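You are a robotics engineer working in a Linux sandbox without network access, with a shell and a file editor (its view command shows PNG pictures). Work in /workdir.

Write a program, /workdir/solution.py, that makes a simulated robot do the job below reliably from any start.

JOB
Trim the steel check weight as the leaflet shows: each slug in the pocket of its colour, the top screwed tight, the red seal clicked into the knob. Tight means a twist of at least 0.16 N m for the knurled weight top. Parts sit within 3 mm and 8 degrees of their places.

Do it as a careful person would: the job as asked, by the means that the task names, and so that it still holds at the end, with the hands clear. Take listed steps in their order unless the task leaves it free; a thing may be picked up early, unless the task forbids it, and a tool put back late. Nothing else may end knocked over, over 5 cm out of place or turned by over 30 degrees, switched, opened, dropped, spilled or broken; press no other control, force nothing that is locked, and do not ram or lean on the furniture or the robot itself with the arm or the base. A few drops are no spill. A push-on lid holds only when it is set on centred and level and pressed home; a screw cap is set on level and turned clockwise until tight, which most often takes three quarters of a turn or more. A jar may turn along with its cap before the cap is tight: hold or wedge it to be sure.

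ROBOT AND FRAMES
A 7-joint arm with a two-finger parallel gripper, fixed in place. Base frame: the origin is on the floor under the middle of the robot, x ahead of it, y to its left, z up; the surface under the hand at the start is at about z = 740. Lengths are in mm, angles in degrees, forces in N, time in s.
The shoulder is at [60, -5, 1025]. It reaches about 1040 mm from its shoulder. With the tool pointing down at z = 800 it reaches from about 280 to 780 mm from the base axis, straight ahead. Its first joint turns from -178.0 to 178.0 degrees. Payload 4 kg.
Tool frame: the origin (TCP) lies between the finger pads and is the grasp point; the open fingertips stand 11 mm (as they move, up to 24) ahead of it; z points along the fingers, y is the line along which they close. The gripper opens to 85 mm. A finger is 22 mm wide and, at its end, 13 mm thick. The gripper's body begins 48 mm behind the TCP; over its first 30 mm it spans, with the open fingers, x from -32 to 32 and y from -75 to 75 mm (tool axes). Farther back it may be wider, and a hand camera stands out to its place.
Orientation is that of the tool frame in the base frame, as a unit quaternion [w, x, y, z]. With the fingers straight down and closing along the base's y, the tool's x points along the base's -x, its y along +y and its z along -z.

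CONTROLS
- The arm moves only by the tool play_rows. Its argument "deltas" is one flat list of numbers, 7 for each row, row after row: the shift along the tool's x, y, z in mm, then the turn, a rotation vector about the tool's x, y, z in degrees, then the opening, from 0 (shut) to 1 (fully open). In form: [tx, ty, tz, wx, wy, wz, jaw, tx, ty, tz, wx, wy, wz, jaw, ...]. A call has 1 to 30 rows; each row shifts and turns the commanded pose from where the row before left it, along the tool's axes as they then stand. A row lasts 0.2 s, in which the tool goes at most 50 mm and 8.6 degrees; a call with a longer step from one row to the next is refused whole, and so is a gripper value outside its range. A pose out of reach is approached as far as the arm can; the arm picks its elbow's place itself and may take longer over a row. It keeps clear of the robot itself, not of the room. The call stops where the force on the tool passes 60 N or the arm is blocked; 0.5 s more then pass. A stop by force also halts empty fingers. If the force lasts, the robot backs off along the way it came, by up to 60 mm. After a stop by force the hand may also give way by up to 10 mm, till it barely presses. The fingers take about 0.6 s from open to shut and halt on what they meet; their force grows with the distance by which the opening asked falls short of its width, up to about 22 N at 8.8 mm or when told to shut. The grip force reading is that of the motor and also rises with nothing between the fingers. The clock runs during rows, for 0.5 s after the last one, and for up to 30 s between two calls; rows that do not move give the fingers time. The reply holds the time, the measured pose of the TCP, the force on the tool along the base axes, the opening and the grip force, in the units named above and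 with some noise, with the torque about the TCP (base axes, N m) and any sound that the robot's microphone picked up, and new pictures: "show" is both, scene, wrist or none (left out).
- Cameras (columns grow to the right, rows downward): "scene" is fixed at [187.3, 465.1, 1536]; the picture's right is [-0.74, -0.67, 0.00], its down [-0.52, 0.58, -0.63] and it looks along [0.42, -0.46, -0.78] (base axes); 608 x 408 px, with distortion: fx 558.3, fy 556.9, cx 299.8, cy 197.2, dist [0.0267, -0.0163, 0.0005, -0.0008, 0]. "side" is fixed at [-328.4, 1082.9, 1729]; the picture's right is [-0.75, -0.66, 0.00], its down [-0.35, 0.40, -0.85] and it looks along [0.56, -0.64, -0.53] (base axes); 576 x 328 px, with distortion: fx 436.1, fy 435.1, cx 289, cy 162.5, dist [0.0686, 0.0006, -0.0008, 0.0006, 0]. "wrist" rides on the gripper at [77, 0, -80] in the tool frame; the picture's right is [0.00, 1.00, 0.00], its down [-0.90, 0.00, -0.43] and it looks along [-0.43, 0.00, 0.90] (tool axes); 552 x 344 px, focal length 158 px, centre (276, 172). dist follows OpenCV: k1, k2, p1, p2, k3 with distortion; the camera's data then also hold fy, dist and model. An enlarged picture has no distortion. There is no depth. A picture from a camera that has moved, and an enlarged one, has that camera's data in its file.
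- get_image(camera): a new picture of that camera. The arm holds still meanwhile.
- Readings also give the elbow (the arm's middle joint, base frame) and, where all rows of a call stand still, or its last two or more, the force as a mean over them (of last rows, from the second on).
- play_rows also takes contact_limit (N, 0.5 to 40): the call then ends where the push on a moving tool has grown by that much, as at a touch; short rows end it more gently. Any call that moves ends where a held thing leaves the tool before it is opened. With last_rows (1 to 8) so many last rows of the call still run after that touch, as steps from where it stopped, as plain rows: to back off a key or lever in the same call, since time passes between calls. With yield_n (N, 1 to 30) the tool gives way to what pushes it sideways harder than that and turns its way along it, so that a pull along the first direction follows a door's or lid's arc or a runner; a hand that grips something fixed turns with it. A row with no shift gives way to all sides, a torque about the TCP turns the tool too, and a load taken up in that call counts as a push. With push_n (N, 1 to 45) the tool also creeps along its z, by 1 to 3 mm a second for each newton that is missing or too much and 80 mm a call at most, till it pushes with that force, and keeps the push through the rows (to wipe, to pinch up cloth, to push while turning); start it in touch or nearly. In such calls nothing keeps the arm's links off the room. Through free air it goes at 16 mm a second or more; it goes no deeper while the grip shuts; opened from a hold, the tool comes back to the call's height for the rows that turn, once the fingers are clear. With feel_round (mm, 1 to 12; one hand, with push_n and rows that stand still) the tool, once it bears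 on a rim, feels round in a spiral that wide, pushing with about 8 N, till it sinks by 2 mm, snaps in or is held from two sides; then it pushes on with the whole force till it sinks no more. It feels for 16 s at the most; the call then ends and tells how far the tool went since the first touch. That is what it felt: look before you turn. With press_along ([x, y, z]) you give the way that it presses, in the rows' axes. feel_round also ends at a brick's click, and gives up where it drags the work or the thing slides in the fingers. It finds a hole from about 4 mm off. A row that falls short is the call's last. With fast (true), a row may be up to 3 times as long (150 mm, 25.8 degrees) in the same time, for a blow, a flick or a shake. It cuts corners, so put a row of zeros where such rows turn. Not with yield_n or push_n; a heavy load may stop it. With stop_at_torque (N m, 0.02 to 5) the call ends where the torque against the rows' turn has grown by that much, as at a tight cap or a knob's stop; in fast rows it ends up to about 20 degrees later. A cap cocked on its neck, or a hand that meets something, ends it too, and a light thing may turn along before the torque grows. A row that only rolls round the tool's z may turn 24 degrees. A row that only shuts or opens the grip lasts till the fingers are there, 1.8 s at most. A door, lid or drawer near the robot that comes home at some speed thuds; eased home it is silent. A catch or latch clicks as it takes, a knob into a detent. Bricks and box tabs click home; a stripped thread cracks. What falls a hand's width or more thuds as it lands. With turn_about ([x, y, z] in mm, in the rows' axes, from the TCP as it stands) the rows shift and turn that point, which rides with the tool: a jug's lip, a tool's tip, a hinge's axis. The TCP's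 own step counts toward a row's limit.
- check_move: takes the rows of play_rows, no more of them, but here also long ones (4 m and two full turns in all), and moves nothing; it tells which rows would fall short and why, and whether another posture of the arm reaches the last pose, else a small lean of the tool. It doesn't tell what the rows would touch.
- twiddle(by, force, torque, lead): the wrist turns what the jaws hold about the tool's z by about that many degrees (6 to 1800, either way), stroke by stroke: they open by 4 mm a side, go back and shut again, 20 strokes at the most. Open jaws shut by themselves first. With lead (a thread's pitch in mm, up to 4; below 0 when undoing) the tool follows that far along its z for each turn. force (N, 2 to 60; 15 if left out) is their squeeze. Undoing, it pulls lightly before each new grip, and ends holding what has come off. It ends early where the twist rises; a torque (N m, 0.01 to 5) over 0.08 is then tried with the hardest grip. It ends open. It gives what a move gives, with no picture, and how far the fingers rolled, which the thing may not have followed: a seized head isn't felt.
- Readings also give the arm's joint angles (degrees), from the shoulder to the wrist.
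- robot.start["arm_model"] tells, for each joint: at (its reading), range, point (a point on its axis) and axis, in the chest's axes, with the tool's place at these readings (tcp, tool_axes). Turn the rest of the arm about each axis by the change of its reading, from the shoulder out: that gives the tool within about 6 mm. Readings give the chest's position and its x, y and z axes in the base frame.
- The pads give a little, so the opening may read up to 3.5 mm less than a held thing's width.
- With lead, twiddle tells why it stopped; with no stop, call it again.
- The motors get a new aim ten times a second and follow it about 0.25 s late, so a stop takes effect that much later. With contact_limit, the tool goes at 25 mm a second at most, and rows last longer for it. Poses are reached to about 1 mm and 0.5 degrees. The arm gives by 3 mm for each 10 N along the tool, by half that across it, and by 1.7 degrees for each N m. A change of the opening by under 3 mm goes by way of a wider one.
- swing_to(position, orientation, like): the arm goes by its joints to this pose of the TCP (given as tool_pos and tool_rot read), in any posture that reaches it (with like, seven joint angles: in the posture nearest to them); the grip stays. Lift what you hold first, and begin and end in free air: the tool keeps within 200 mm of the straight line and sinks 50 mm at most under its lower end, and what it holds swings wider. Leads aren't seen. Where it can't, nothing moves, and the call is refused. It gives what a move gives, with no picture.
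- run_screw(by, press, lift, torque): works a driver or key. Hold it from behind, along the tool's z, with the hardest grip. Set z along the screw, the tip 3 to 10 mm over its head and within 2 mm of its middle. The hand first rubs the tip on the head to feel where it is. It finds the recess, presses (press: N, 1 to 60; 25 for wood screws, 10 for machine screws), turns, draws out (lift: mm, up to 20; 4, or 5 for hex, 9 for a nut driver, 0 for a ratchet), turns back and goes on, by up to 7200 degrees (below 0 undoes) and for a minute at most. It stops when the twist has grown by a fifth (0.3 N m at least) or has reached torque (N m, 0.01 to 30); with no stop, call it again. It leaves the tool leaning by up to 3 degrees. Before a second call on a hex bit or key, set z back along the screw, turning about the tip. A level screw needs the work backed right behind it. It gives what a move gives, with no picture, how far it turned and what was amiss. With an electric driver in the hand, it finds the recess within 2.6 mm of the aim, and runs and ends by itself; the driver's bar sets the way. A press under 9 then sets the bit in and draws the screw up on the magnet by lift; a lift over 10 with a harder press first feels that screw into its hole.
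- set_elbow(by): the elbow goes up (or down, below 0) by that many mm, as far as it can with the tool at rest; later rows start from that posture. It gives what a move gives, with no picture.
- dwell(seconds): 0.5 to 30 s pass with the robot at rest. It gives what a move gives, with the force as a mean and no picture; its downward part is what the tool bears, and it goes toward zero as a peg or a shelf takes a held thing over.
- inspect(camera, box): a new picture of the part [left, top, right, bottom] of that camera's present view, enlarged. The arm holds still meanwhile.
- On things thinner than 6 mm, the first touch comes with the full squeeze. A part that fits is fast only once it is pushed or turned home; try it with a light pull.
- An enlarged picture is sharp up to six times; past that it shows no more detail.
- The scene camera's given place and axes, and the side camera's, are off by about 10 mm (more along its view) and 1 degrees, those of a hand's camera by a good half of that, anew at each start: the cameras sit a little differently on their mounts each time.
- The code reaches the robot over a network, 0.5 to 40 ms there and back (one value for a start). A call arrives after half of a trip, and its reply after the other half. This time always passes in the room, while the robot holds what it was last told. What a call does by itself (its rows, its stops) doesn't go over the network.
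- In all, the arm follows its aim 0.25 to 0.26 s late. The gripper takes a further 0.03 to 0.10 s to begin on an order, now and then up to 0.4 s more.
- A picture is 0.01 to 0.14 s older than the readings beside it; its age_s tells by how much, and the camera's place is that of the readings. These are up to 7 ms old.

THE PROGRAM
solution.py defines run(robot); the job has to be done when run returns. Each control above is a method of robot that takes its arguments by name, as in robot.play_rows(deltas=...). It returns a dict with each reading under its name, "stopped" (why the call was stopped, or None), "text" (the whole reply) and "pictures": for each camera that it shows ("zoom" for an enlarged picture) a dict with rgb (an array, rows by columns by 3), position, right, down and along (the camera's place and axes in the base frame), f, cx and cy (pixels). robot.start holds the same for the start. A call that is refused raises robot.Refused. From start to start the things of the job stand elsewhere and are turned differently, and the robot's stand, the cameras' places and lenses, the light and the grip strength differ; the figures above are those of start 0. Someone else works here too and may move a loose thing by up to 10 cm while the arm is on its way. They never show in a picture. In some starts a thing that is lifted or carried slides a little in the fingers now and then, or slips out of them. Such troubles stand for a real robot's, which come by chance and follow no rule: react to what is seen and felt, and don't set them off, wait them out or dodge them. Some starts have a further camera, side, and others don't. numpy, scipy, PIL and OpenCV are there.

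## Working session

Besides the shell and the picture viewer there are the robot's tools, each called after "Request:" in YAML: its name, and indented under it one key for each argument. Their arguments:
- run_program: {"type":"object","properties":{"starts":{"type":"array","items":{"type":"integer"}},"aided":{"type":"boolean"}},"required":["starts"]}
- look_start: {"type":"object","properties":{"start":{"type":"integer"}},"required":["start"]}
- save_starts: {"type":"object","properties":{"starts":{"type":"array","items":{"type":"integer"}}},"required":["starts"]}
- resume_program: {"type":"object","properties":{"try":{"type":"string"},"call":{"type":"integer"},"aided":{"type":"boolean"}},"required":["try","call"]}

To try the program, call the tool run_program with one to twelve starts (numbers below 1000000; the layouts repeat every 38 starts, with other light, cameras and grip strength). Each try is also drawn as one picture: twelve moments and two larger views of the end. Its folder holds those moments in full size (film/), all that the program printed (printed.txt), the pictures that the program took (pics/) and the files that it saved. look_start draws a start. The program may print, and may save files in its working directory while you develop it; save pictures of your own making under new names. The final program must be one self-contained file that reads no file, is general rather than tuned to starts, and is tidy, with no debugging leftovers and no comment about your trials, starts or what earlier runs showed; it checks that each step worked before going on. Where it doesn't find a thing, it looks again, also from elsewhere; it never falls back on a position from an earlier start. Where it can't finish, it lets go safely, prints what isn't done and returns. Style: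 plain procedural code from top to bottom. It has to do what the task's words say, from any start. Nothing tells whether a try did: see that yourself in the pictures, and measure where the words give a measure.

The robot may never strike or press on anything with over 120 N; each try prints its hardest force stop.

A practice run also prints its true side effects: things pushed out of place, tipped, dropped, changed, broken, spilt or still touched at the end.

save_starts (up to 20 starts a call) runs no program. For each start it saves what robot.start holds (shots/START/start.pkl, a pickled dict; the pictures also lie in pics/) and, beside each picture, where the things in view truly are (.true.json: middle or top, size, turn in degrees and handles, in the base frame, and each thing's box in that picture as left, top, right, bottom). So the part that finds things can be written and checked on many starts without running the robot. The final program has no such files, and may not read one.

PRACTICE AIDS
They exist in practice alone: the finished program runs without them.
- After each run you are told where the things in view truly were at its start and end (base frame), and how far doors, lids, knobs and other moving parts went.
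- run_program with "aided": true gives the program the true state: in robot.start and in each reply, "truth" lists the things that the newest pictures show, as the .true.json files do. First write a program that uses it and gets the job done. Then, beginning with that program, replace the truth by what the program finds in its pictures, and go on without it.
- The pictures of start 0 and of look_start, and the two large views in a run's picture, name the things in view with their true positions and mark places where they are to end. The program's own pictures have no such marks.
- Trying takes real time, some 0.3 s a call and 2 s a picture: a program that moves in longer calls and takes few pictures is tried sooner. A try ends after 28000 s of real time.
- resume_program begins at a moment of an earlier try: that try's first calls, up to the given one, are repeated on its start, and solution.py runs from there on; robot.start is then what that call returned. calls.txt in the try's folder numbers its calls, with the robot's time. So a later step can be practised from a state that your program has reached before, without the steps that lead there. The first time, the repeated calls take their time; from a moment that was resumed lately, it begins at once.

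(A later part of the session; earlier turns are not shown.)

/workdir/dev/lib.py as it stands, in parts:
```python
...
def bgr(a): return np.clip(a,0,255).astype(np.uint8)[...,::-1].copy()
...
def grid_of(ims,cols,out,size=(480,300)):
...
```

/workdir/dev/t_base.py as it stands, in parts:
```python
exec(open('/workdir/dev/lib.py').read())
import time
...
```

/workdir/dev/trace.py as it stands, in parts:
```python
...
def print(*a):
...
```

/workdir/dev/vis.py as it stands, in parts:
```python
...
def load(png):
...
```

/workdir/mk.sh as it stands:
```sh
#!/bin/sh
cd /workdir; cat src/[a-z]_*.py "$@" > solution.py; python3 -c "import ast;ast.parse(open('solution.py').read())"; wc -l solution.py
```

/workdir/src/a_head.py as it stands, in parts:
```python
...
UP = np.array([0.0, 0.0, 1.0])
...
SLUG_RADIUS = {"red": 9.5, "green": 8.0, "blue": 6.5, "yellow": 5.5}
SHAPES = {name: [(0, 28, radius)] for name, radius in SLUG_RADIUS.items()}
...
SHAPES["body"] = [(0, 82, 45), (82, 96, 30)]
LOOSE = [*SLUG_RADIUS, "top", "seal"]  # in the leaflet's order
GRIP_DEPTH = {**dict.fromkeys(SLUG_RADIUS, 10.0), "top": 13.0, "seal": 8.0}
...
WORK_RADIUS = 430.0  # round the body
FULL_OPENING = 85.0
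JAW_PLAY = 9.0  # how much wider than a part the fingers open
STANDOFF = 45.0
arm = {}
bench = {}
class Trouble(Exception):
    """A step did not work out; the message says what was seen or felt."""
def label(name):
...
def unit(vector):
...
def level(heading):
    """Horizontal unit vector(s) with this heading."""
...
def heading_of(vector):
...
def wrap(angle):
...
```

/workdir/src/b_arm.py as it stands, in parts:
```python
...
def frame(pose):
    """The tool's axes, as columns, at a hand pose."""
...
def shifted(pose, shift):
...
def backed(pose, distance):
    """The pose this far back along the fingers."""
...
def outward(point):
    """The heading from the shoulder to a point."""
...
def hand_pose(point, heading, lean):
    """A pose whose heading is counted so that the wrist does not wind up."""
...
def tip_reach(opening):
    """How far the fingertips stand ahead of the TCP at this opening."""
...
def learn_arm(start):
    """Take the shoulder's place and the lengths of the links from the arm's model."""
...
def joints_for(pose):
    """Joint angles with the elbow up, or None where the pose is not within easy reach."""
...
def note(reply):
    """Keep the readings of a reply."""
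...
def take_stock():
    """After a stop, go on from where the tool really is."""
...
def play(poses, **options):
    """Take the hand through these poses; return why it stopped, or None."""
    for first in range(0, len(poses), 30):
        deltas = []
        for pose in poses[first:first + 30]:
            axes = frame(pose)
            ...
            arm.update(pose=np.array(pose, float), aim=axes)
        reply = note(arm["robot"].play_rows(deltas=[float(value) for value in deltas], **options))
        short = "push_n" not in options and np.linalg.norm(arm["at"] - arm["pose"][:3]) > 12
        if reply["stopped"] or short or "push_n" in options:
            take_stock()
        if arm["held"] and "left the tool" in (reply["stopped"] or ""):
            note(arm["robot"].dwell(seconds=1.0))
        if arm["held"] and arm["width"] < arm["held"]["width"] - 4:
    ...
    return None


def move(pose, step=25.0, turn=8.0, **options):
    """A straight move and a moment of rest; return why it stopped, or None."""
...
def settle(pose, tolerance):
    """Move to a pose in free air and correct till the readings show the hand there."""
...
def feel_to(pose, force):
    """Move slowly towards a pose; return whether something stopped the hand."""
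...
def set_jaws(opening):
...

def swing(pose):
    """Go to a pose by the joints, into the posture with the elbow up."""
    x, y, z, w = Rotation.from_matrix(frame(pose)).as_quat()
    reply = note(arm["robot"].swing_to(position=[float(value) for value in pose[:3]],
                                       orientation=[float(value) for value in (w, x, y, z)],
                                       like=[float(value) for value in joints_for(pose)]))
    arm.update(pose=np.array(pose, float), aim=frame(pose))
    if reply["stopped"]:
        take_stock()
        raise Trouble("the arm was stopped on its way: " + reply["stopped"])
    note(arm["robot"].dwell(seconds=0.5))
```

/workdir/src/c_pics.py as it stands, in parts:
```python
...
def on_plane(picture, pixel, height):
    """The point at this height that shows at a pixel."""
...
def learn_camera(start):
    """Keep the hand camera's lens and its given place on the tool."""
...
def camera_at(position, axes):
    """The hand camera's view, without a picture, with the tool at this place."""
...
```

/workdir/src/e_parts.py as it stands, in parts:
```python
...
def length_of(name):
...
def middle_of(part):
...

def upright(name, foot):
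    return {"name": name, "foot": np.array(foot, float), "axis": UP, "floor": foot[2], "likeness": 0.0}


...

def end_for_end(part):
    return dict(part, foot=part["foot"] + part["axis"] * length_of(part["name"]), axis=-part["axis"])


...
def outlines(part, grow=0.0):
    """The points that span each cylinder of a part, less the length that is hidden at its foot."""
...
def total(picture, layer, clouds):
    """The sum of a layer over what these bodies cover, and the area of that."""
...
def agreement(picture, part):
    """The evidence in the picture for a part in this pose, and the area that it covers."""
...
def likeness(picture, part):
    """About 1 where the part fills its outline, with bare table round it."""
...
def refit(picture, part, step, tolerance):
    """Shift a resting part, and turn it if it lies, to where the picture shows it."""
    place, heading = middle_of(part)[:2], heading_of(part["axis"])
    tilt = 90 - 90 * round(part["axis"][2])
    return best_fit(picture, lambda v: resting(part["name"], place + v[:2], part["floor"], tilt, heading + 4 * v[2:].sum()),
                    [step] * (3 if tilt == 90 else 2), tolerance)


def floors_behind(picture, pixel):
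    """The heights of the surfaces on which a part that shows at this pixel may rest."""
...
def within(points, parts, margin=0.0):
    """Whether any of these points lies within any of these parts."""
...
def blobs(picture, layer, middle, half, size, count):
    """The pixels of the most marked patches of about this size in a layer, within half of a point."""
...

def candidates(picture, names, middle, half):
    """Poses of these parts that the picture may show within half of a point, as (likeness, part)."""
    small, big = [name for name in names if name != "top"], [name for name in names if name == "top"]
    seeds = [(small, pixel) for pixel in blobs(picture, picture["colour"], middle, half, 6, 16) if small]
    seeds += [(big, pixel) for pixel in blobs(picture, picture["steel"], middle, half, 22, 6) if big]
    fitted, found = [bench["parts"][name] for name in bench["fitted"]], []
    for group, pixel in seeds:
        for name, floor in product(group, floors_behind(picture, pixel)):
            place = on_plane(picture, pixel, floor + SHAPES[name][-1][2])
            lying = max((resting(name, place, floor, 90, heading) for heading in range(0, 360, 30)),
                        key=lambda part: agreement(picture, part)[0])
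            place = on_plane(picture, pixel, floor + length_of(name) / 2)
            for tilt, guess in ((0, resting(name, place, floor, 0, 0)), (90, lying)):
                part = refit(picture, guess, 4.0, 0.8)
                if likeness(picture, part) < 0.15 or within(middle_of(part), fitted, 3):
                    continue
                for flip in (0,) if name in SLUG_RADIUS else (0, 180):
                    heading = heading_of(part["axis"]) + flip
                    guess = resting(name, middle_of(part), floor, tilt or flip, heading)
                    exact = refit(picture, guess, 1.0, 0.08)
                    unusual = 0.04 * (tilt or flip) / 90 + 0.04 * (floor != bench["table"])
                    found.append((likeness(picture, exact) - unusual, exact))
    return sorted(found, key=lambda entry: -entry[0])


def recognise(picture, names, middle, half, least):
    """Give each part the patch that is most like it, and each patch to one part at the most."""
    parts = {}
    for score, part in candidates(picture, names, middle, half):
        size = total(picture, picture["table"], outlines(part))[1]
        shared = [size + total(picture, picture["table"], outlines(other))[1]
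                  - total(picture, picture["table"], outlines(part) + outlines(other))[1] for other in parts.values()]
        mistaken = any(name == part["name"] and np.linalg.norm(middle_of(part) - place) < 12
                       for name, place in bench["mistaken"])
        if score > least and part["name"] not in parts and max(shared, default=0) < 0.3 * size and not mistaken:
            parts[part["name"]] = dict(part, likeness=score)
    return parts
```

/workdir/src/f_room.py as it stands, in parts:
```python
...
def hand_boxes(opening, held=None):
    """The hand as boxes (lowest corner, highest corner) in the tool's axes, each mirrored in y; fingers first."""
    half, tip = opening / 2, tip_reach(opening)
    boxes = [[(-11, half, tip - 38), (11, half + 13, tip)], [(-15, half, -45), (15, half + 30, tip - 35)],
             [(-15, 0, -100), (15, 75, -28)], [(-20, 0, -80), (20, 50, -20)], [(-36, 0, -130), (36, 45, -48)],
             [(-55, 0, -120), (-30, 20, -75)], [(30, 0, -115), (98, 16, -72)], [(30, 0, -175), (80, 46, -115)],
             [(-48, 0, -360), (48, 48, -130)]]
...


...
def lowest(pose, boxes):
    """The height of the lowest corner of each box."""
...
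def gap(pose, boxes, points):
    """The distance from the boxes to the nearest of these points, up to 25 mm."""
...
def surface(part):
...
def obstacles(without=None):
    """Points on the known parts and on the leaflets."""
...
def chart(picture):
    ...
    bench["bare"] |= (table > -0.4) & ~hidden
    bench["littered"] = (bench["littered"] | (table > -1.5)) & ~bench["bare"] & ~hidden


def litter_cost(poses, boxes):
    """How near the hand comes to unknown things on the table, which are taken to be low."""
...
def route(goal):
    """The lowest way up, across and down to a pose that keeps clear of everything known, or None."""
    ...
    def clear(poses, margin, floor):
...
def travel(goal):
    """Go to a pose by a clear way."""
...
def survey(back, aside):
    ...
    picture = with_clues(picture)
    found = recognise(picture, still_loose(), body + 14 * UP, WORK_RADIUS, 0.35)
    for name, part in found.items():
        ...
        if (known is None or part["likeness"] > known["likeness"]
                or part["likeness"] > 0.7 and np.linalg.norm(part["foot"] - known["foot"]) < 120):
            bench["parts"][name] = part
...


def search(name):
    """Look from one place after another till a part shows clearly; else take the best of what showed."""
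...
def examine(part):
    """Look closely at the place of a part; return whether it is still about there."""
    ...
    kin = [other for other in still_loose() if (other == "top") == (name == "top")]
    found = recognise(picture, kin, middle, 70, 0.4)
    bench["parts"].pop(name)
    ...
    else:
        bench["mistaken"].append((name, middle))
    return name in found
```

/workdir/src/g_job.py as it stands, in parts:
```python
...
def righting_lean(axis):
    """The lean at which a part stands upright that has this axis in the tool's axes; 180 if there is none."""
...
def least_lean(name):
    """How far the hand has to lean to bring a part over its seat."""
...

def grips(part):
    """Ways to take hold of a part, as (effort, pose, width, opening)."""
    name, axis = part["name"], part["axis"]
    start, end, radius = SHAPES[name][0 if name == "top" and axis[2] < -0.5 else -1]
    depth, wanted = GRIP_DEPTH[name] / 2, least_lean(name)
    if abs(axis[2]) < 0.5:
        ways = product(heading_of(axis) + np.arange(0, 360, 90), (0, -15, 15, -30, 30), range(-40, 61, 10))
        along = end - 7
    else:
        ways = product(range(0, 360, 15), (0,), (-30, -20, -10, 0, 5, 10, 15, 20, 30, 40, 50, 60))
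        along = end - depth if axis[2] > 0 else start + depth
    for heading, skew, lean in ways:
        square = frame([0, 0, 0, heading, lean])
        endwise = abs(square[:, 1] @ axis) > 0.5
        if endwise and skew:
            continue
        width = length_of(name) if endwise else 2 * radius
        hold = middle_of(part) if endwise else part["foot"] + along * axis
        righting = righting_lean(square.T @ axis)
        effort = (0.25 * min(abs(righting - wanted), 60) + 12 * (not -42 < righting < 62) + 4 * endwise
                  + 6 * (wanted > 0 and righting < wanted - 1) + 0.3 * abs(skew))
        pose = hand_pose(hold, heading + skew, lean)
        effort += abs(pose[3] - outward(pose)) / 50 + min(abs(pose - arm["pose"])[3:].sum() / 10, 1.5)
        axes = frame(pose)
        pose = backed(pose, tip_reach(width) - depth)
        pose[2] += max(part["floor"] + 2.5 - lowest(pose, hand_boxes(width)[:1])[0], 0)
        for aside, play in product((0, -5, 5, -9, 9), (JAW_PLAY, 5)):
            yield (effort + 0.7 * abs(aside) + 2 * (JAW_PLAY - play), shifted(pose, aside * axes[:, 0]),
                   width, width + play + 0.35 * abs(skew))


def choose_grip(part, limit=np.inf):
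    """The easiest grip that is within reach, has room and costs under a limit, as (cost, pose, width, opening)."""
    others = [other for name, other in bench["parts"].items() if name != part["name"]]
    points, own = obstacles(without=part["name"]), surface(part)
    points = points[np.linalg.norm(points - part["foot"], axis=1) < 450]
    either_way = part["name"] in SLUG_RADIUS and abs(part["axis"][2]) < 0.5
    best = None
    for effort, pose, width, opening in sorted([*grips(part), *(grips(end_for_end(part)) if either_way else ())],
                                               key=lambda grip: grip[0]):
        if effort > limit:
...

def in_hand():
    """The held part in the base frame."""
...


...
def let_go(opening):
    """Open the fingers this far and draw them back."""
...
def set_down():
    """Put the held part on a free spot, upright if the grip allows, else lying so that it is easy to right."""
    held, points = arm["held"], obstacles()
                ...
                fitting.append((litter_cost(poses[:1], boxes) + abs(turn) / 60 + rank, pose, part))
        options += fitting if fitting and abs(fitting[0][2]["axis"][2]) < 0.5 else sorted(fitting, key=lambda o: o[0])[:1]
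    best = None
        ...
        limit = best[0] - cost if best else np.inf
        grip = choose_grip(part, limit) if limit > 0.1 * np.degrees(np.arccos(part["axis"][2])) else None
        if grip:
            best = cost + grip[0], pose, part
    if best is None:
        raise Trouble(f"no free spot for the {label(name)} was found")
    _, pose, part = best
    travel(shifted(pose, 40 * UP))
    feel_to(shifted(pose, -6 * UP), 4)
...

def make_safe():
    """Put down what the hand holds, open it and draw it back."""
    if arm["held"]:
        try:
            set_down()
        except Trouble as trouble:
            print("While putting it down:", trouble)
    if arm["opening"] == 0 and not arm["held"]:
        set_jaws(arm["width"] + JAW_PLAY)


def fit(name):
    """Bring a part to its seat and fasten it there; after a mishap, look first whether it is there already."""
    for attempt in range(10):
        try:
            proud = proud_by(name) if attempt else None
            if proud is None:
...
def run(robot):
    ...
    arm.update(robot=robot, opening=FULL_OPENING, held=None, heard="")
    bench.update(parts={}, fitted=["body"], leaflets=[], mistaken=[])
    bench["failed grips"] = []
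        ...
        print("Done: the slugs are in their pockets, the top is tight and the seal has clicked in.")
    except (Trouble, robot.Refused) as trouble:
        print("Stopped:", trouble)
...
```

```bash
cd /workdir && cp -r src src_c3 && cat > t.py <<'E'
from dev.ed import *
sub('a','''LOOSE = [''','''RESTING_TILTS = {**dict.fromkeys(SLUG_RADIUS, (0, 90)), "top": (0, 90, 125, 180), "seal": (0, 56, 90, 180)}
LOOSE = [''')

# ---- arm
sub('b','''        reply = note(arm["robot"].play_rows(deltas=[float(value) for value in deltas], **options))
''','''        try:
            reply = note(arm["robot"].play_rows(deltas=[float(value) for value in deltas], **options))
        except arm["robot"].Refused as refusal:
            take_stock()
            raise Trouble(f"a move was refused: {refusal}") from refusal
''')
cut('b','def swing(pose):',None,'''def swing(pose):
    """Go round the shoulder to a pose high above the table, and into the posture with the elbow up."""
    take_stock()
    start = arm["pose"]
    roll = arm["reply"]["joint angles"][-1]
    start[3] = outward(start) + roll + wrap(start[3] - outward(start) - roll)
    poses = np.linspace(start, pose, int(abs(pose - start)[3:].sum() / 7 + abs(outward(pose) - outward(start)) / 3) + 8)
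    radii = np.linspace(*(np.hypot(*(end[:2] - arm["shoulder"][:2])) for end in (start, pose)), len(poses))
    bearings = np.linspace(outward(start), outward(pose), len(poses))
    poses[:, :2] = (arm["shoulder"] + radii[:, None] * level(bearings))[:, :2]
    stopped = play(poses[1:]) or move(pose)
    if stopped:
        raise Trouble("the arm was stopped on its way: " + stopped)


''')
sub('b','''    """Go round the shoulder to a pose high above the table, and into the posture with the elbow up."""''','''    """Go round the shoulder to a pose high above the table, unwinding the wrist on the way."""''')

# ---- parts
cut('e','def upright(name, foot):','def end_for_end','''def tilt_of(part):
    return round(np.degrees(np.arccos(np.clip(part["axis"][2], -1, 1))))


def apart(part, other):
    return np.linalg.norm(middle_of(part) - middle_of(other))


def upright(name, foot):
    return {"name": name, "foot": np.array(foot, float), "axis": UP, "floor": foot[2], "likeness": 1.0, "eyes": []}


def resting(name, place, floor, tilt, heading):
    """A part that rests over a place, tilted from the upright towards a heading."""
    up, across = np.cos(np.radians(tilt)), np.sin(np.radians(tilt))
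    axis, half = UP * up + level(heading) * across, length_of(name) / 2
    height = max((half - along) * up + radius * across for *ends, radius in SHAPES[name] for along in ends)
    return dict(upright(name, [*place[:2], floor + height] - axis * half), axis=axis, floor=floor)


''')
sub('e','''    place, heading = middle_of(part)[:2], heading_of(part["axis"])
    tilt = 90 - 90 * round(part["axis"][2])
''','''    place, tilt, heading = middle_of(part)[:2], tilt_of(part), heading_of(part["axis"])
''')
sub('e','[step] * (3 if tilt == 90 else 2)','[step] * (3 if tilt % 180 else 2)')
cut('e','def candidates(',None,'''def candidates(picture, names, middle, half):
    """The poses of these parts that the picture may show within half of a point."""
    small, big = [name for name in names if name != "top"], [name for name in names if name == "top"]
    seeds = [(small, pixel) for pixel in blobs(picture, picture["colour"], middle, half, 6, 16) if small]
    seeds += [(big, pixel) for pixel in blobs(picture, picture["steel"], middle, half, 22, 6) if big]
    kinds = [(pixel, name, floor, tilt) for group, pixel in seeds for floor in floors_behind(picture, pixel)
             for name in group for tilt in RESTING_TILTS[name]]
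    fitted, found = [bench["parts"][name] for name in bench["fitted"]], []
    for pixel, name, floor, tilt in kinds:
        place = on_plane(picture, pixel, middle_of(resting(name, middle, floor, tilt, 0))[2])
        guesses = [resting(name, place, floor, tilt, heading) for heading in range(0, 360 if tilt % 180 else 1, 30)]
        rough = refit(picture, max(guesses, key=lambda guess: agreement(picture, guess)[0]), 4.0, 0.8)
        if likeness(picture, rough) < 0.15 or within(middle_of(rough), fitted, 3):
            continue
        for flip in (0, 180) if tilt % 180 and name not in SLUG_RADIUS else (0,):
            guess = resting(name, middle_of(rough), floor, tilt, heading_of(rough["axis"]) + flip)
            part = refit(picture, guess, 1.0, 0.08)
            unusual = 0.04 * (tilt > 0) + 0.04 * (floor != bench["table"])
            found.append(dict(part, likeness=likeness(picture, part) - unusual, eyes=[tuple(picture["eye"])]))
    return found


def weighed(part):
    """A candidate with its merit in all the views of its place, and with the eyes of those views."""
    matches = dict.fromkeys(part["eyes"], part["likeness"])
    for other in bench["sightings"]:
        if apart(part, other) < 14 and other["eyes"] != part["eyes"]:
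            parallel = part["axis"] @ other["axis"]
            same = part["name"] == other["name"] and (abs(parallel) if part["name"] in SLUG_RADIUS else parallel) > 0.9
            match = same * other["likeness"] * np.exp(-(apart(part, other) / 5) ** 2)
            matches[other["eyes"][0]] = max(matches.get(other["eyes"][0], 0), match)
    elsewhere = part["name"] in bench["parts"] and apart(part, bench["parts"][part["name"]]) > 120
    return dict(part, merit=np.mean(list(matches.values())) - 0.15 * elsewhere, eyes=list(matches))


def recognise(picture, names, middle, half):
    """Give each part the patch that is most like it, and each patch to one part at the most."""
    seen = [part for part in candidates(picture, names, middle, half) if part["likeness"] > 0.35]
    bench["sightings"] = seen + [part for part in bench["sightings"]
                                 if np.linalg.norm(part["eyes"][0] - picture["eye"]) > 30]
    parts = {}
    for part in sorted(map(weighed, seen), key=lambda part: -part["merit"]):
        size = total(picture, picture["table"], outlines(part))[1]
        shared = [size + total(picture, picture["table"], outlines(other))[1]
                  - total(picture, picture["table"], outlines(part) + outlines(other))[1] for other in parts.values()]
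        mistaken = any(other["name"] == part["name"] and apart(part, other) < 12 for other in bench["mistaken"])
        if part["name"] not in parts and max(shared, default=0) < 0.3 * size and not mistaken:
            parts[part["name"]] = part
    return parts


''')

# ---- room
sub('f','''             [(-15, 0, -100), (15, 75, -28)], [(-20, 0, -80), (20, 50, -20)], [(-36, 0, -130), (36, 45, -48)],
''','''             [(-15, inner, -100), (15, 75, -28)], [(-20, inner, -80), (20, 50, -20)], [(-36, 0, -130), (36, 45, -48)],
''')
sub('f','''    half, tip = opening / 2, tip_reach(opening)
''','''    half, inner, tip = opening / 2, max(opening / 2 - 12, 0), tip_reach(opening)
''')
sub('f','''    bench["littered"] = (bench["littered"] | (table > -1.5)) & ~bench["bare"] & ~hidden
''','''    bench["littered"] = (bench["littered"] | (table > -1.5) & ~hidden) & ~bench["bare"]
    for part in bench["parts"].values():
        bench["littered"] &= np.linalg.norm((bench["cells"] - middle_of(part))[..., :2], axis=-1) > 9
''')
sub('f','body + 14 * UP, WORK_RADIUS, 0.35)','body + 14 * UP, WORK_RADIUS)')
sub('f','''np.linalg.norm(part["foot"] - known["foot"]) < 120''','apart(part, known) < 120')
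sub('f','recognise(picture, kin, middle, 70, 0.4)','recognise(picture, kin, middle, 70)')
sub('f','''        bench["mistaken"].append((name, middle))
    return name in found
''','''        bench["mistaken"].append(part)
    return name in found


def in_sight(part, pose):
    """Whether no other known part hides the foot of this one from the camera at a pose."""
    sight = np.linspace(part["foot"], camera_at(pose[:3], frame(pose))["eye"], 50)
    return not within(sight, [other for name, other in bench["parts"].items() if name != part["name"]], 3)


def new_viewpoint(part):
    """A pose that shows a part from another side, if it is not plain how it rests and there is one; else None."""
    if len(part["eyes"]) >= 3 or part["likeness"] > (0.99 if tilt_of(part) else 0.83):
        return None
    middle, options = middle_of(part), []
    for turn, lean, distance in product(range(-120, 121, 40), (-20, 0, 20), (80, 130)):
        pose = backed(hand_pose(middle, outward(middle) + turn, lean), distance)
        way = unit(camera_at(pose[:3], frame(pose))["eye"] - middle)
        novelty = min(np.degrees(np.arccos(min(way @ unit(eye - middle), 1))) for eye in part["eyes"])
        if novelty > 20 and joints_for(pose) is not None and in_sight(part, pose):
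            options.append((min(novelty, 45) - abs(turn) / 20 - distance / 10, pose))
    options.sort(key=lambda option: -option[0])
    return next((pose for _, pose in options if route(pose) is not None), None)
''')

# ---- job
cut('g','def grips(part):','def in_hand():','''def grips(part):
    """Ways to take hold of a part, as (effort, pose, width, opening)."""
    name, axis, tilt = part["name"], part["axis"], tilt_of(part)
    start, end, radius = SHAPES[name][0 if name == "top" and tilt else -1]
    depth, wanted = GRIP_DEPTH[name] / 2, least_lean(name)
    if tilt % 180:
        ways = product(heading_of(axis) + np.arange(0, 360, 90 if tilt == 90 else 180), (0, -15, 15, -30, 30),
                       range(-40, 61, 10))
        along = end - 7
    else:
        ways = product(range(0, 360, 15), (0,), (-30, -20, -10, 0, 5, 10, 15, 20, 30, 40, 50, 60))
        along = start + depth if tilt else end - depth
    for heading, skew, lean in ways:
        square = frame([0, 0, 0, heading, lean])
        endwise = abs(square[:, 1] @ axis) > 0.5
        if endwise and skew:
            continue
        width = length_of(name) if endwise else 2 * radius
        hold = middle_of(part) if endwise else part["foot"] + along * axis
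        righting = righting_lean(square.T @ axis)
        regrips = (not -42 < righting < 62) + (not -132 < righting < 152)  # by way of lying, of being moved
        effort = (0.25 * min(abs(righting - wanted), 60) + 12 * regrips + 6 * (wanted > 0 and righting < wanted - 1)
                  + 0.3 * abs(skew))
        pose = hand_pose(hold, heading + skew, lean)
        effort += abs(pose[3] - outward(pose)) / 50
        axes = frame(pose)
        pose = backed(pose, tip_reach(width) - depth)
        pose[2] += max(part["floor"] + 2.5 - lowest(pose, hand_boxes(width)[:1])[0], 0)
        for aside, spare in product((0, -5, 5, -9, 9), (JAW_PLAY, 5)):
            yield (effort + 0.7 * abs(aside) + 2 * (JAW_PLAY - spare), shifted(pose, aside * axes[:, 0]),
                   width, min(width + spare + 0.35 * abs(skew), FULL_OPENING))


def choose_grip(part, limit=np.inf, inertia=0.0):
    """The easiest grip that is within reach, has room and costs under a limit, as (cost, pose, width, opening).

    Inertia is the added cost of a grip that the hand does not stand ready for.
    """
    points, own = obstacles(without=part["name"]), surface(part)
    points = points[np.linalg.norm(points - part["foot"], axis=1) < 450]
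    either_way = part["name"] in SLUG_RADIUS and tilt_of(part) == 90
    options = [(effort + inertia * min(abs(backed(pose, STANDOFF) - arm["pose"]).max() / 8, 1), pose, *sizes)
               for effort, pose, *sizes in (*grips(part), *(grips(end_for_end(part)) if either_way else ()))]
    best = None
    for effort, pose, width, opening in sorted(options, key=lambda option: option[0]):
        if effort > limit:
            break
        poses = [pose, backed(pose, 15), backed(pose, STANDOFF), shifted(pose, 15 * UP), shifted(pose, 35 * UP)]
        boxes = hand_boxes(opening)
        if lowest(pose, boxes[1:]).min() < bench["table"] + 10 or any(joints_for(other) is None for other in poses):
            continue
        if any(gap(pose, boxes, cloud) < 1.5 for cloud in (own, points)):
            continue
        room = min(gap(other, boxes, points) for other in poses)
        tried = sum((abs(pose - other) < [15, 15, 15, 20, 15]).all() for other in bench["failed grips"])
        cost = (effort + max(12 - room, 0) ** 2 / 5 + litter_cost(poses[:2], boxes)
                + 30 * (not in_sight(part, poses[2])) + 40 * tried)
        if room >= 1.5 and cost < limit:
            limit, best = cost, (cost, pose, width, opening)
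    return best


def stand_ready(name):
    """Bring the open fingers before a part and see that it stays put; return it and the grip's pose and width."""
    looks = 0
    for _ in range(16):
        part = bench["parts"].get(name) or search(name)
        viewpoint = new_viewpoint(part)
        if viewpoint is not None:
            travel(viewpoint)
            examine(part)
            looks = 0
            continue
        grip = choose_grip(part, inertia=4.0 * looks)
        if grip is None:
            del bench["parts"][name]
            raise Trouble(f"the fingers have no room or reach for the {label(name)}")
        _, pose, width, opening = grip
        ready = backed(pose, STANDOFF)
        if looks >= 2 and abs(ready - arm["pose"]).max() < 3 and opening <= arm["opening"]:
            return part, pose, width
        arm["opening"] = opening
        if abs(ready - arm["pose"]).max() > 5:
            travel(ready)
        else:
            settle(ready, 1.0)
        looks = looks + 1 if examine(part) else 0
    raise Trouble(f"the {label(name)} did not show steadily at one place")


def pick_up(name):
    """Grip a part, check its width and lift it."""
    part, pose, width = stand_ready(name)
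    opening = arm["opening"]
    settle(backed(pose, GRIP_DEPTH[name] + 12), 0.8)
    blocked = feel_to(pose, 4) and np.linalg.norm(arm["at"] - pose[:3]) > 3
    if not blocked:
        set_jaws(0)
    del bench["parts"][name]
    bench["sightings"] = [other for other in bench["sightings"] if apart(other, part) > 25]
    told_by_size = name in SLUG_RADIUS and tilt_of(part)
    if blocked or abs(arm["width"] - width) > (1.3 if told_by_size else 3):
        report = "the fingers met something" if blocked else f"the fingers shut to {arm['width']:.0f} mm"
        bench["failed grips"].append(pose)
        let_go(max(opening, arm["width"] + 4 * (not blocked)))
        raise Trouble(f"{report} at the {label(name)}")
    if name in SLUG_RADIUS and part["axis"] @ arm["axes"][:, 2] > 0:
        part = end_for_end(part)
    foot, axis = arm["axes"].T @ (part["foot"] - arm["at"]), arm["axes"].T @ part["axis"]
    axis = unit(axis * ([0, 1, 0] if abs(axis[1]) > 0.7 else [1, 0, 1]))
    foot[1] = -axis[1] * length_of(name) / 2
    arm.update(held={"name": name, "foot": foot, "axis": axis, "width": width, "source": (pose, part)}, heard="")
    bench["mistaken"].clear()
    bench["failed grips"].clear()
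    move(shifted(pose, 35 * UP))


''')
sub('g','''    if best is None:
        raise Trouble(f"no free spot for the {label(name)} was found")
    _, pose, part = best
''','''    pose, part = best[1:] if best else held["source"]
''')
sub('g','''    """Put the held part on a free spot, upright if the grip allows, else lying so that it is easy to right."""''',
'''    """Put the held part on a free spot, so that the next grip is as easy as can be; else put it back."""''')
sub('g','''limit > 0.1 * np.degrees(np.arccos(part["axis"][2]))''','''limit > 0.1 * tilt_of(part)''')
sub('g','''fitting and abs(fitting[0][2]["axis"][2]) < 0.5 else''','''fitting and tilt_of(fitting[0][2]) == 90 else''')
cut('g','def make_safe():','def fit(name):','''def make_safe():
    """Put down what the hand holds, open it and draw it back."""
    if arm["held"]:
        try:
            set_down()
        except Trouble as trouble:
            print("While putting it down:", trouble)
    if arm["held"]:
        drop = lowest(arm["pose"], hand_boxes(arm["width"], arm["held"])).min() - bench["table"]
        feel_to(shifted(arm["pose"], -(drop + 5) * UP), 4)
        let_go(arm["width"] + JAW_PLAY)
    if arm["opening"] == 0:
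        set_jaws(arm["width"] + JAW_PLAY)


''')
sub('g','for attempt in range(10):','for attempt in range(20):')
sub('g','leaflets=[], mistaken=[])','leaflets=[], sightings=[], mistaken=[])')
sub('g','except (Trouble, robot.Refused) as trouble:','except Trouble as trouble:')
E
python3 t.py; python3 - <<'E'
import pickle
d=pickle.load(open('/workdir/shots/19/start.pkl','rb')); print(d.keys())
E
tail -5 src/f_room.py; sed -n 1,5p src/g_job.py
```

```text
dict_keys(['stopped', 'text', 'clock', 'tool_pos', 'tool_rot', 'wrist_force', 'moment', 'grip_width', 'grip_force', 'joint angles', 'elbow', 'chest position', 'chest axes', 'pictures', 'arm_model'])
            options.append((min(novelty, 45) - abs(turn) / 20 - distance / 10, pose))
    options.sort(key=lambda option: -option[0])
    return next((pose for _, pose in options if route(pose) is not None), None)


# ---------------------------------------------------------------- picking up and setting down

def righting_lean(axis):
    """The lean at which a part stands upright that has this axis in the tool's axes; 180 if there is none."""
    return 180.0 if abs(axis[1]) > 0.5 else np.degrees(np.arctan2(axis[0], -axis[2]))
```

```bash
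cd /workdir && python3 - <<'E'
import pickle,glob,numpy as np
for f in sorted(glob.glob('shots/*/start.pkl'),key=lambda f:int(f.split('/')[1])):
    d=pickle.load(open(f,'rb')); s=d['pictures']['scene']; p=np.array(s['position']); a=np.array(s['along']); h=p+a*(740-p[2])/a[2]
    print(f.split('/')[1],d['tool_pos'],d['tool_rot'],d['joint angles'],round(np.degrees(np.arctan2(h[1],h[0]))))
print([j for j in d['arm_model']['range']])
E
cat dev/off.py
```

```text
0 [447.7, -104.8, 1105.1] [0.0, 0.0, 1.0, 0.0] [-2.2, 12.0, 16.9, 82.4, -3.5, 86.1, -161.0] -1
1 [390.4, 281.7, 1016.6] [0.0, 0.0, 1.0, 0.0] [32.1, 19.3, -11.3, 89.0, 3.9, 72.1, 136.0] 37
2 [424.8, 317.2, 1094.8] [0.0, 0.0, 1.0, 0.001] [38.5, 23.8, -3.9, 67.3, 1.6, 88.8, 137.9] -1
3 [326.2, 323.9, 1054.4] [0.0, 0.0, 1.0, 0.0] [50.6, 15.4, 0.3, 86.8, -0.1, 77.8, 129.7] 11
4 [447.5, 105.4, 1107.2] [0.0, 0.0, 1.0, 0.0] [-30.1, 25.4, -71.3, 80.0, 24.0, 91.2, 141.2] -7
5 [415.4, 197.5, 1114.0] [0.0, 0.0, 1.0, 0.0] [7.0, 14.9, -29.7, 78.7, 7.3, 88.3, 143.9] 74
6 [477.9, 259.0, 1028.1] [0.0, 0.0, 1.0, 0.0] [16.7, 28.2, -24.8, 75.4, 11.6, 78.8, 138.8] 22
7 [472.6, 279.5, 1044.0] [0.0, 0.0, 1.0, 0.0] [25.3, 27.4, -14.7, 71.9, 6.7, 81.5, 140.6] 23
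8 [450.5, -91.6, 1070.4] [0.0, 0.0, 1.0, 0.0] [1.7, 12.6, 19.3, 88.1, -4.2, 80.0, -162.1] -8
9 [518.9, 60.9, 1021.7] [0.0, 0.0, 1.0, 0.0] [-25.8, 32.4, -56.2, 81.7, 26.9, 79.9, 149.2] -14
10 [441.3, -129.4, 1085.8] [0.0, 0.0, 1.0, 0.0] [-0.2, 12.6, 24.2, 85.6, -5.2, 82.9, -155.5] 0
11 [226.1, 300.8, 1102.5] [0.0, 0.0, 1.0, 0.0] [60.4, 4.2, -0.5, 91.7, 0.0, 84.1, 119.1] 26
12 [458.2, 292.5, 1048.8] [0.001, 0.0, 1.0, 0.001] [30.2, 26.2, -9.9, 72.3, 4.4, 81.7, 140.3] 36
13 [456.3, -56.0, 1031.2] [0.0, 0.0, 1.0, 0.0] [119.1, -46.3, 81.1, 95.0, 45.6, 92.9, 141.1] 5
14 [337.8, 311.8, 1061.4] [0.0, 0.0, 1.0, 0.0] [49.1, 15.0, 1.3, 86.0, -0.3, 79.0, 132.2] 25
15 [-62.1, -442.2, 1063.1] [0.0, 0.0, 1.0, 0.0] [-91.8, 20.9, 20.8, 78.4, -7.3, 82.0, -67.7] -79
16 [178.6, 331.1, 1121.1] [0.0, 0.0, 1.0, 0.0] [70.2, 5.1, 0.1, 87.3, 0.0, 87.6, 109.9] 43
17 [79.3, 367.6, 1118.1] [0.0, 0.0, 1.0, 0.0] [85.5, 7.5, -1.6, 85.2, 0.2, 87.4, 92.9] 59
18 [261.6, 378.2, 1052.6] [0.0, 0.0, 1.0, 0.0] [59.9, 16.8, -2.6, 85.3, 0.8, 77.9, 117.5] 5
19 [384.9, 263.1, 1079.6] [0.0, 0.0, 1.0, 0.0] [27.9, 15.5, -14.8, 82.7, 3.9, 82.3, 137.3] 90
20 [448.1, -102.7, 1100.5] [0.0, 0.0, 1.0, 0.0] [-1.8, 12.0, 17.1, 83.1, -3.5, 85.3, -161.2] 10
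21 [482.2, 250.4, 1046.9] [0.0, 0.0, 1.0, 0.0] [16.0, 27.5, -24.4, 72.9, 11.1, 81.9, 140.5] 22
22 [486.6, 128.1, 1060.8] [0.001, 0.0, 1.0, 0.0] [-14.0, 25.5, -48.1, 79.8, 18.8, 82.9, 146.4] 42
23 [449.2, -98.2, 1111.5] [0.0, 0.0, 1.0, 0.0] [-0.9, 11.9, 17.4, 81.3, -3.6, 87.3, -161.9] 26
24 [302.1, 346.3, 1042.8] [0.0, 0.0, 1.0, 0.0] [54.2, 16.3, -0.9, 87.8, 0.3, 76.0, 124.9] 28
25 [470.0, 61.1, 1040.6] [0.0, 0.0, 1.0, 0.0] [-32.7, 26.5, -62.4, 88.2, 23.7, 79.7, 148.5] 60
26 [445.8, -112.6, 1054.4] [0.0, 0.0, 1.0, 0.0] [4.8, 13.5, 27.3, 90.6, -6.3, 77.4, -156.7] -5
27 [476.7, -261.3, 1021.4] [0.0, 0.0, 1.0, 0.0] [-13.7, 27.5, 30.2, 77.8, -13.7, 78.2, -136.1] -4
28 [385.9, 249.7, 1126.1] [0.0, 0.0, 1.0, 0.0] [33.1, 13.4, -5.6, 76.4, 1.3, 90.2, 141.5] 3
29 [-176.3, -332.2, 1100.9] [0.0, 0.0, 1.0, 0.0] [-125.3, 12.9, 0.3, 81.5, -0.1, 85.5, -54.4] -102
30 [455.9, 60.7, 1108.5] [0.0, 0.0, 1.0, 0.0] [-32.3, 20.6, -59.9, 80.2, 17.8, 89.2, 153.8] -4
31 [183.2, 328.6, 1094.9] [0.0, 0.0, 1.0, 0.0] [69.1, 5.3, -0.1, 91.8, 0.0, 82.8, 110.7] 39
32 [236.9, 372.9, 1024.2] [0.0, 0.0, 1.0, 0.0] [62.8, 15.7, -2.2, 92.1, 0.6, 72.2, 115.0] 23
33 [339.5, 375.7, 1031.8] [0.0, 0.0, 1.0, 0.0] [49.6, 22.9, -5.5, 80.4, 2.2, 76.8, 124.9] 62
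34 [438.7, 136.9, 1052.3] [0.0, 0.0, 1.0, 0.0] [-22.7, 23.9, -62.3, 88.6, 21.3, 80.5, 138.9] -10
35 [445.6, -112.2, 1103.4] [0.0, 0.0, 1.0, 0.0] [-2.2, 12.1, 18.3, 82.7, -3.8, 85.9, -159.6] 42
36 [123.6, -355.4, 1114.5] [0.0, 0.0, 1.0, 0.0] [-80.0, 6.4, 0.0, 87.0, 0.0, 86.6, -100.0] -89
37 [128.5, -353.8, 1093.0] [0.0, 0.0, 1.0, 0.0] [-78.6, 6.6, 0.7, 90.8, -0.1, 82.6, -100.6] -55
[[-175.0, 175.0], [-126.0, 126.0], [-175.0, 175.0], [2.0, 145.0], [-175.0, 175.0], [-117.0, 117.0], [-175.0, 175.0]]

_sm=see_mouth; _offs=[2.6,2.0,1.3,3.0,2.5,2.2]; _done=set()
def see_mouth(name):
    r=_sm(name)
    if name in _done: return r
    _done.add(name); k=LOOSE.index(name)
    return r+_offs[k]*level(70.0*k)
```

Request:
look_start:
  start: 19

```text
clock: 0.0
tool_pos: [384.9, 263.1, 1079.6]
tool_rot: [0.0, 0.0, 1.0, 0.0]
wrist_force: [0.2, -0.5, -0.4]
moment: [0.04, 0.02, -0.01]
grip_width: 85.1
grip_force: 0.0
joint angles: [27.9, 15.5, -14.8, 82.7, 3.9, 82.3, 137.3]
elbow: [164.3, 46.3, 1431.2]
chest position: [0.1, 0.0, 1024.8]
chest axes: [[1.0, 0.0, 0.0], [0.0, 1.0, 0.0], [0.0, 0.0, 1.0]]
pictures: runs/021_start19/pics/000_scene.png, runs/021_start19/pics/000_wrist.png, runs/021_start19/pics/000_side.png
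```

```bash
cd /workdir && ls shots/19 shots/19/pics; cat shots/19/pics/*scene*.true.json | head -c 2500
```

```text
shots/19:
pics
start.pkl

shots/19/pics:
000_scene.json
000_scene.png
000_scene.true.json
000_side.json
000_side.png
000_side.true.json
000_wrist.json
000_wrist.png
000_wrist.true.json
{"time_s": 0.0, "things": [{"name": "red tipped slug", "centre": [213.0, 621.0, 754.0], "size": [19.0, 19.0, 28.0], "yaw": 177.0, "tilt": 0, "foot_top_z": [740.0, 768.0], "box": [354, 255, 367, 275]}, {"name": "blue tipped slug", "centre": [201.0, 399.0, 754.0], "size": [13.0, 13.0, 28.0], "yaw": 94.0, "tilt": 0, "foot_top_z": [740.0, 768.0], "box": [225, 292, 234, 310]}, {"name": "green tipped slug", "centre": [325.0, 574.0, 754.0], "size": [16.0, 16.0, 28.0], "yaw": -179.0, "tilt": 0, "foot_top_z": [740.0, 768.0], "box": [363, 312, 375, 332]}, {"name": "yellow tipped slug", "centre": [-48.0, 590.0, 754.0], "size": [11.0, 11.0, 28.0], "yaw": -99.0, "tilt": 0, "foot_top_z": [740.0, 768.0], "box": [280, 179, 286, 193]}, {"name": "knurled weight top", "centre": [320.0, 494.0, 768.0], "size": [72.0, 72.0, 56.0], "yaw": -174.0, "tilt": 0, "foot_top_z": [740.0, 796.0], "box": [293, 308, 344, 365]}, {"name": "red seal", "centre": [142.0, 443.0, 748.0], "size": [16.0, 16.0, 17.0], "yaw": 55.0, "tilt": 0, "foot_top_z": [740.0, 757.0], "box": [239, 264, 249, 276]}, {"name": "check weight body", "centre": [210.0, 535.0, 788.0], "size": [90.0, 90.0, 96.0], "yaw": 0.0, "tilt": 0, "foot_top_z": [740.0, 836.0], "box": [283, 228, 342, 305]}]}
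```

View /workdir/runs/021_start19/pics/000_side.png

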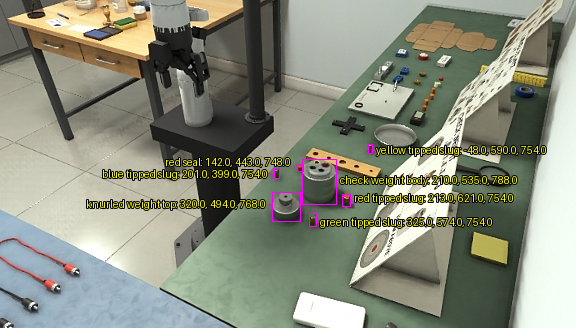

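View /workdir/runs/021_start19/pics/000_scene.png

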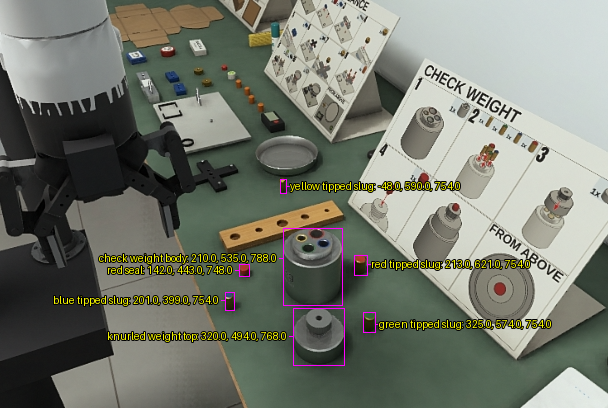

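```bash
cd /workdir && cat > t.py <<'E'
exec(open('dev/lib.py').read())
ims=[]
for s in range(38):
    d=pickle.load(open('shots/%d/start.pkl'%s,'rb'))
    if 'side' in d['pictures']:
        p=d['pictures']['side']; p=dict(p,eye=np.array(p['position']),axes=np.column_stack([p['right'],p['down'],p['along']]))
        im=bgr(p['rgb'])
        if s==19: print(on_plane(p,(256,120),740),on_plane(p,(199,122),740))
        cv2.putText(im,str(s),(5,25),0,0.9,(0,255,255),2); ims.append(im)
print(len(ims)); grid_of(ims[:16],4,'v/a.png',(480,273))
E
python3 t.py
```

```text
[-74.3  153.43 740.  ] [ 34.78 -17.84 740.  ]
38
```

View /workdir/v/a.png

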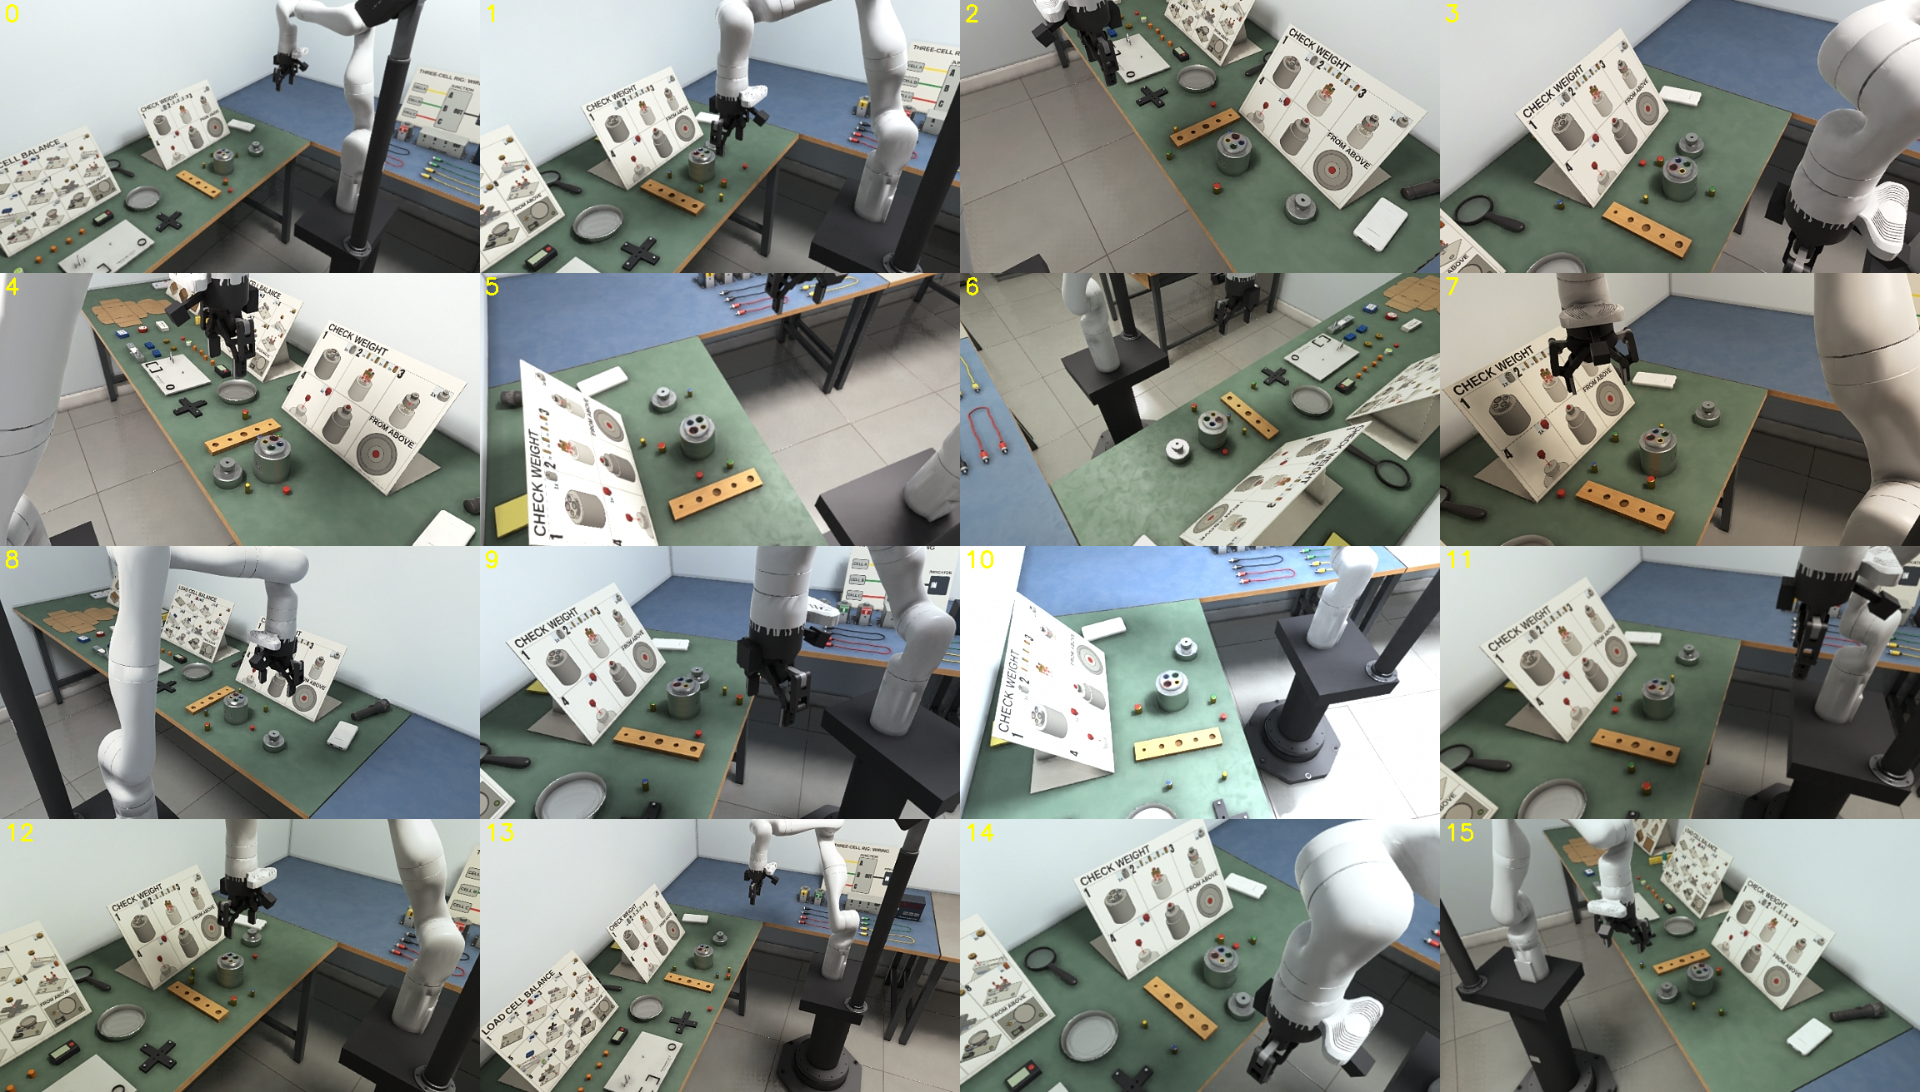

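```bash
cd /workdir && cat > dev/probe.py <<'E'

def run(robot):
    arm.update(robot=robot, opening=FULL_OPENING, held=None, heard="")
    note(robot.start); learn_arm(robot.start); learn_camera(robot.start)
    def sw(pose,like=True):
        x, y, z, w = Rotation.from_matrix(frame(pose)).as_quat()
        k=dict(like=[float(v) for v in joints_for(pose)]) if like else {}
        try:
            r=note(robot.swing_to(position=[float(v) for v in pose[:3]],orientation=[float(v) for v in (w,x,y,z)],**k))
            arm.update(pose=np.array(pose,float),aim=frame(pose))
            print('swing',np.round(pose),like,r['stopped'],r['joint angles'],r['elbow'],np.round(joints_for(pose)))
        except robot.Refused as e: print('swing',np.round(pose),like,'REFUSED',e)
    P=lambda b,r,z,lean:hand_pose(arm['shoulder']*[1,1,0]+r*level(b)+z*UP,b,lean)
    sw(hand_pose(520*level(89.5)+1080*UP,89.5,15))
    sw(hand_pose(520*level(89.5)+1080*UP,89.5,15),False)
    for b in (60,75,85,95,105): sw(P(b,520,1080,15))
    sw(P(60,520,1080,15))
    for b in range(70,131,10):
        s=move(P(b,520,1080,15)); print(b,s,arm['at']-P(b,520,1080,15)[:3],arm['reply']['joint angles'],arm['reply']['elbow'])
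    robot.get_image(camera='side')
    for b in range(120,59,-20):
        s=move(P(b,520,1080,15)); print(b,s,arm['at']-P(b,520,1080,15)[:3],arm['reply']['joint angles'],arm['reply']['elbow'])
E
./mk.sh dev/probe.py
```

```text
1453 solution.py
```

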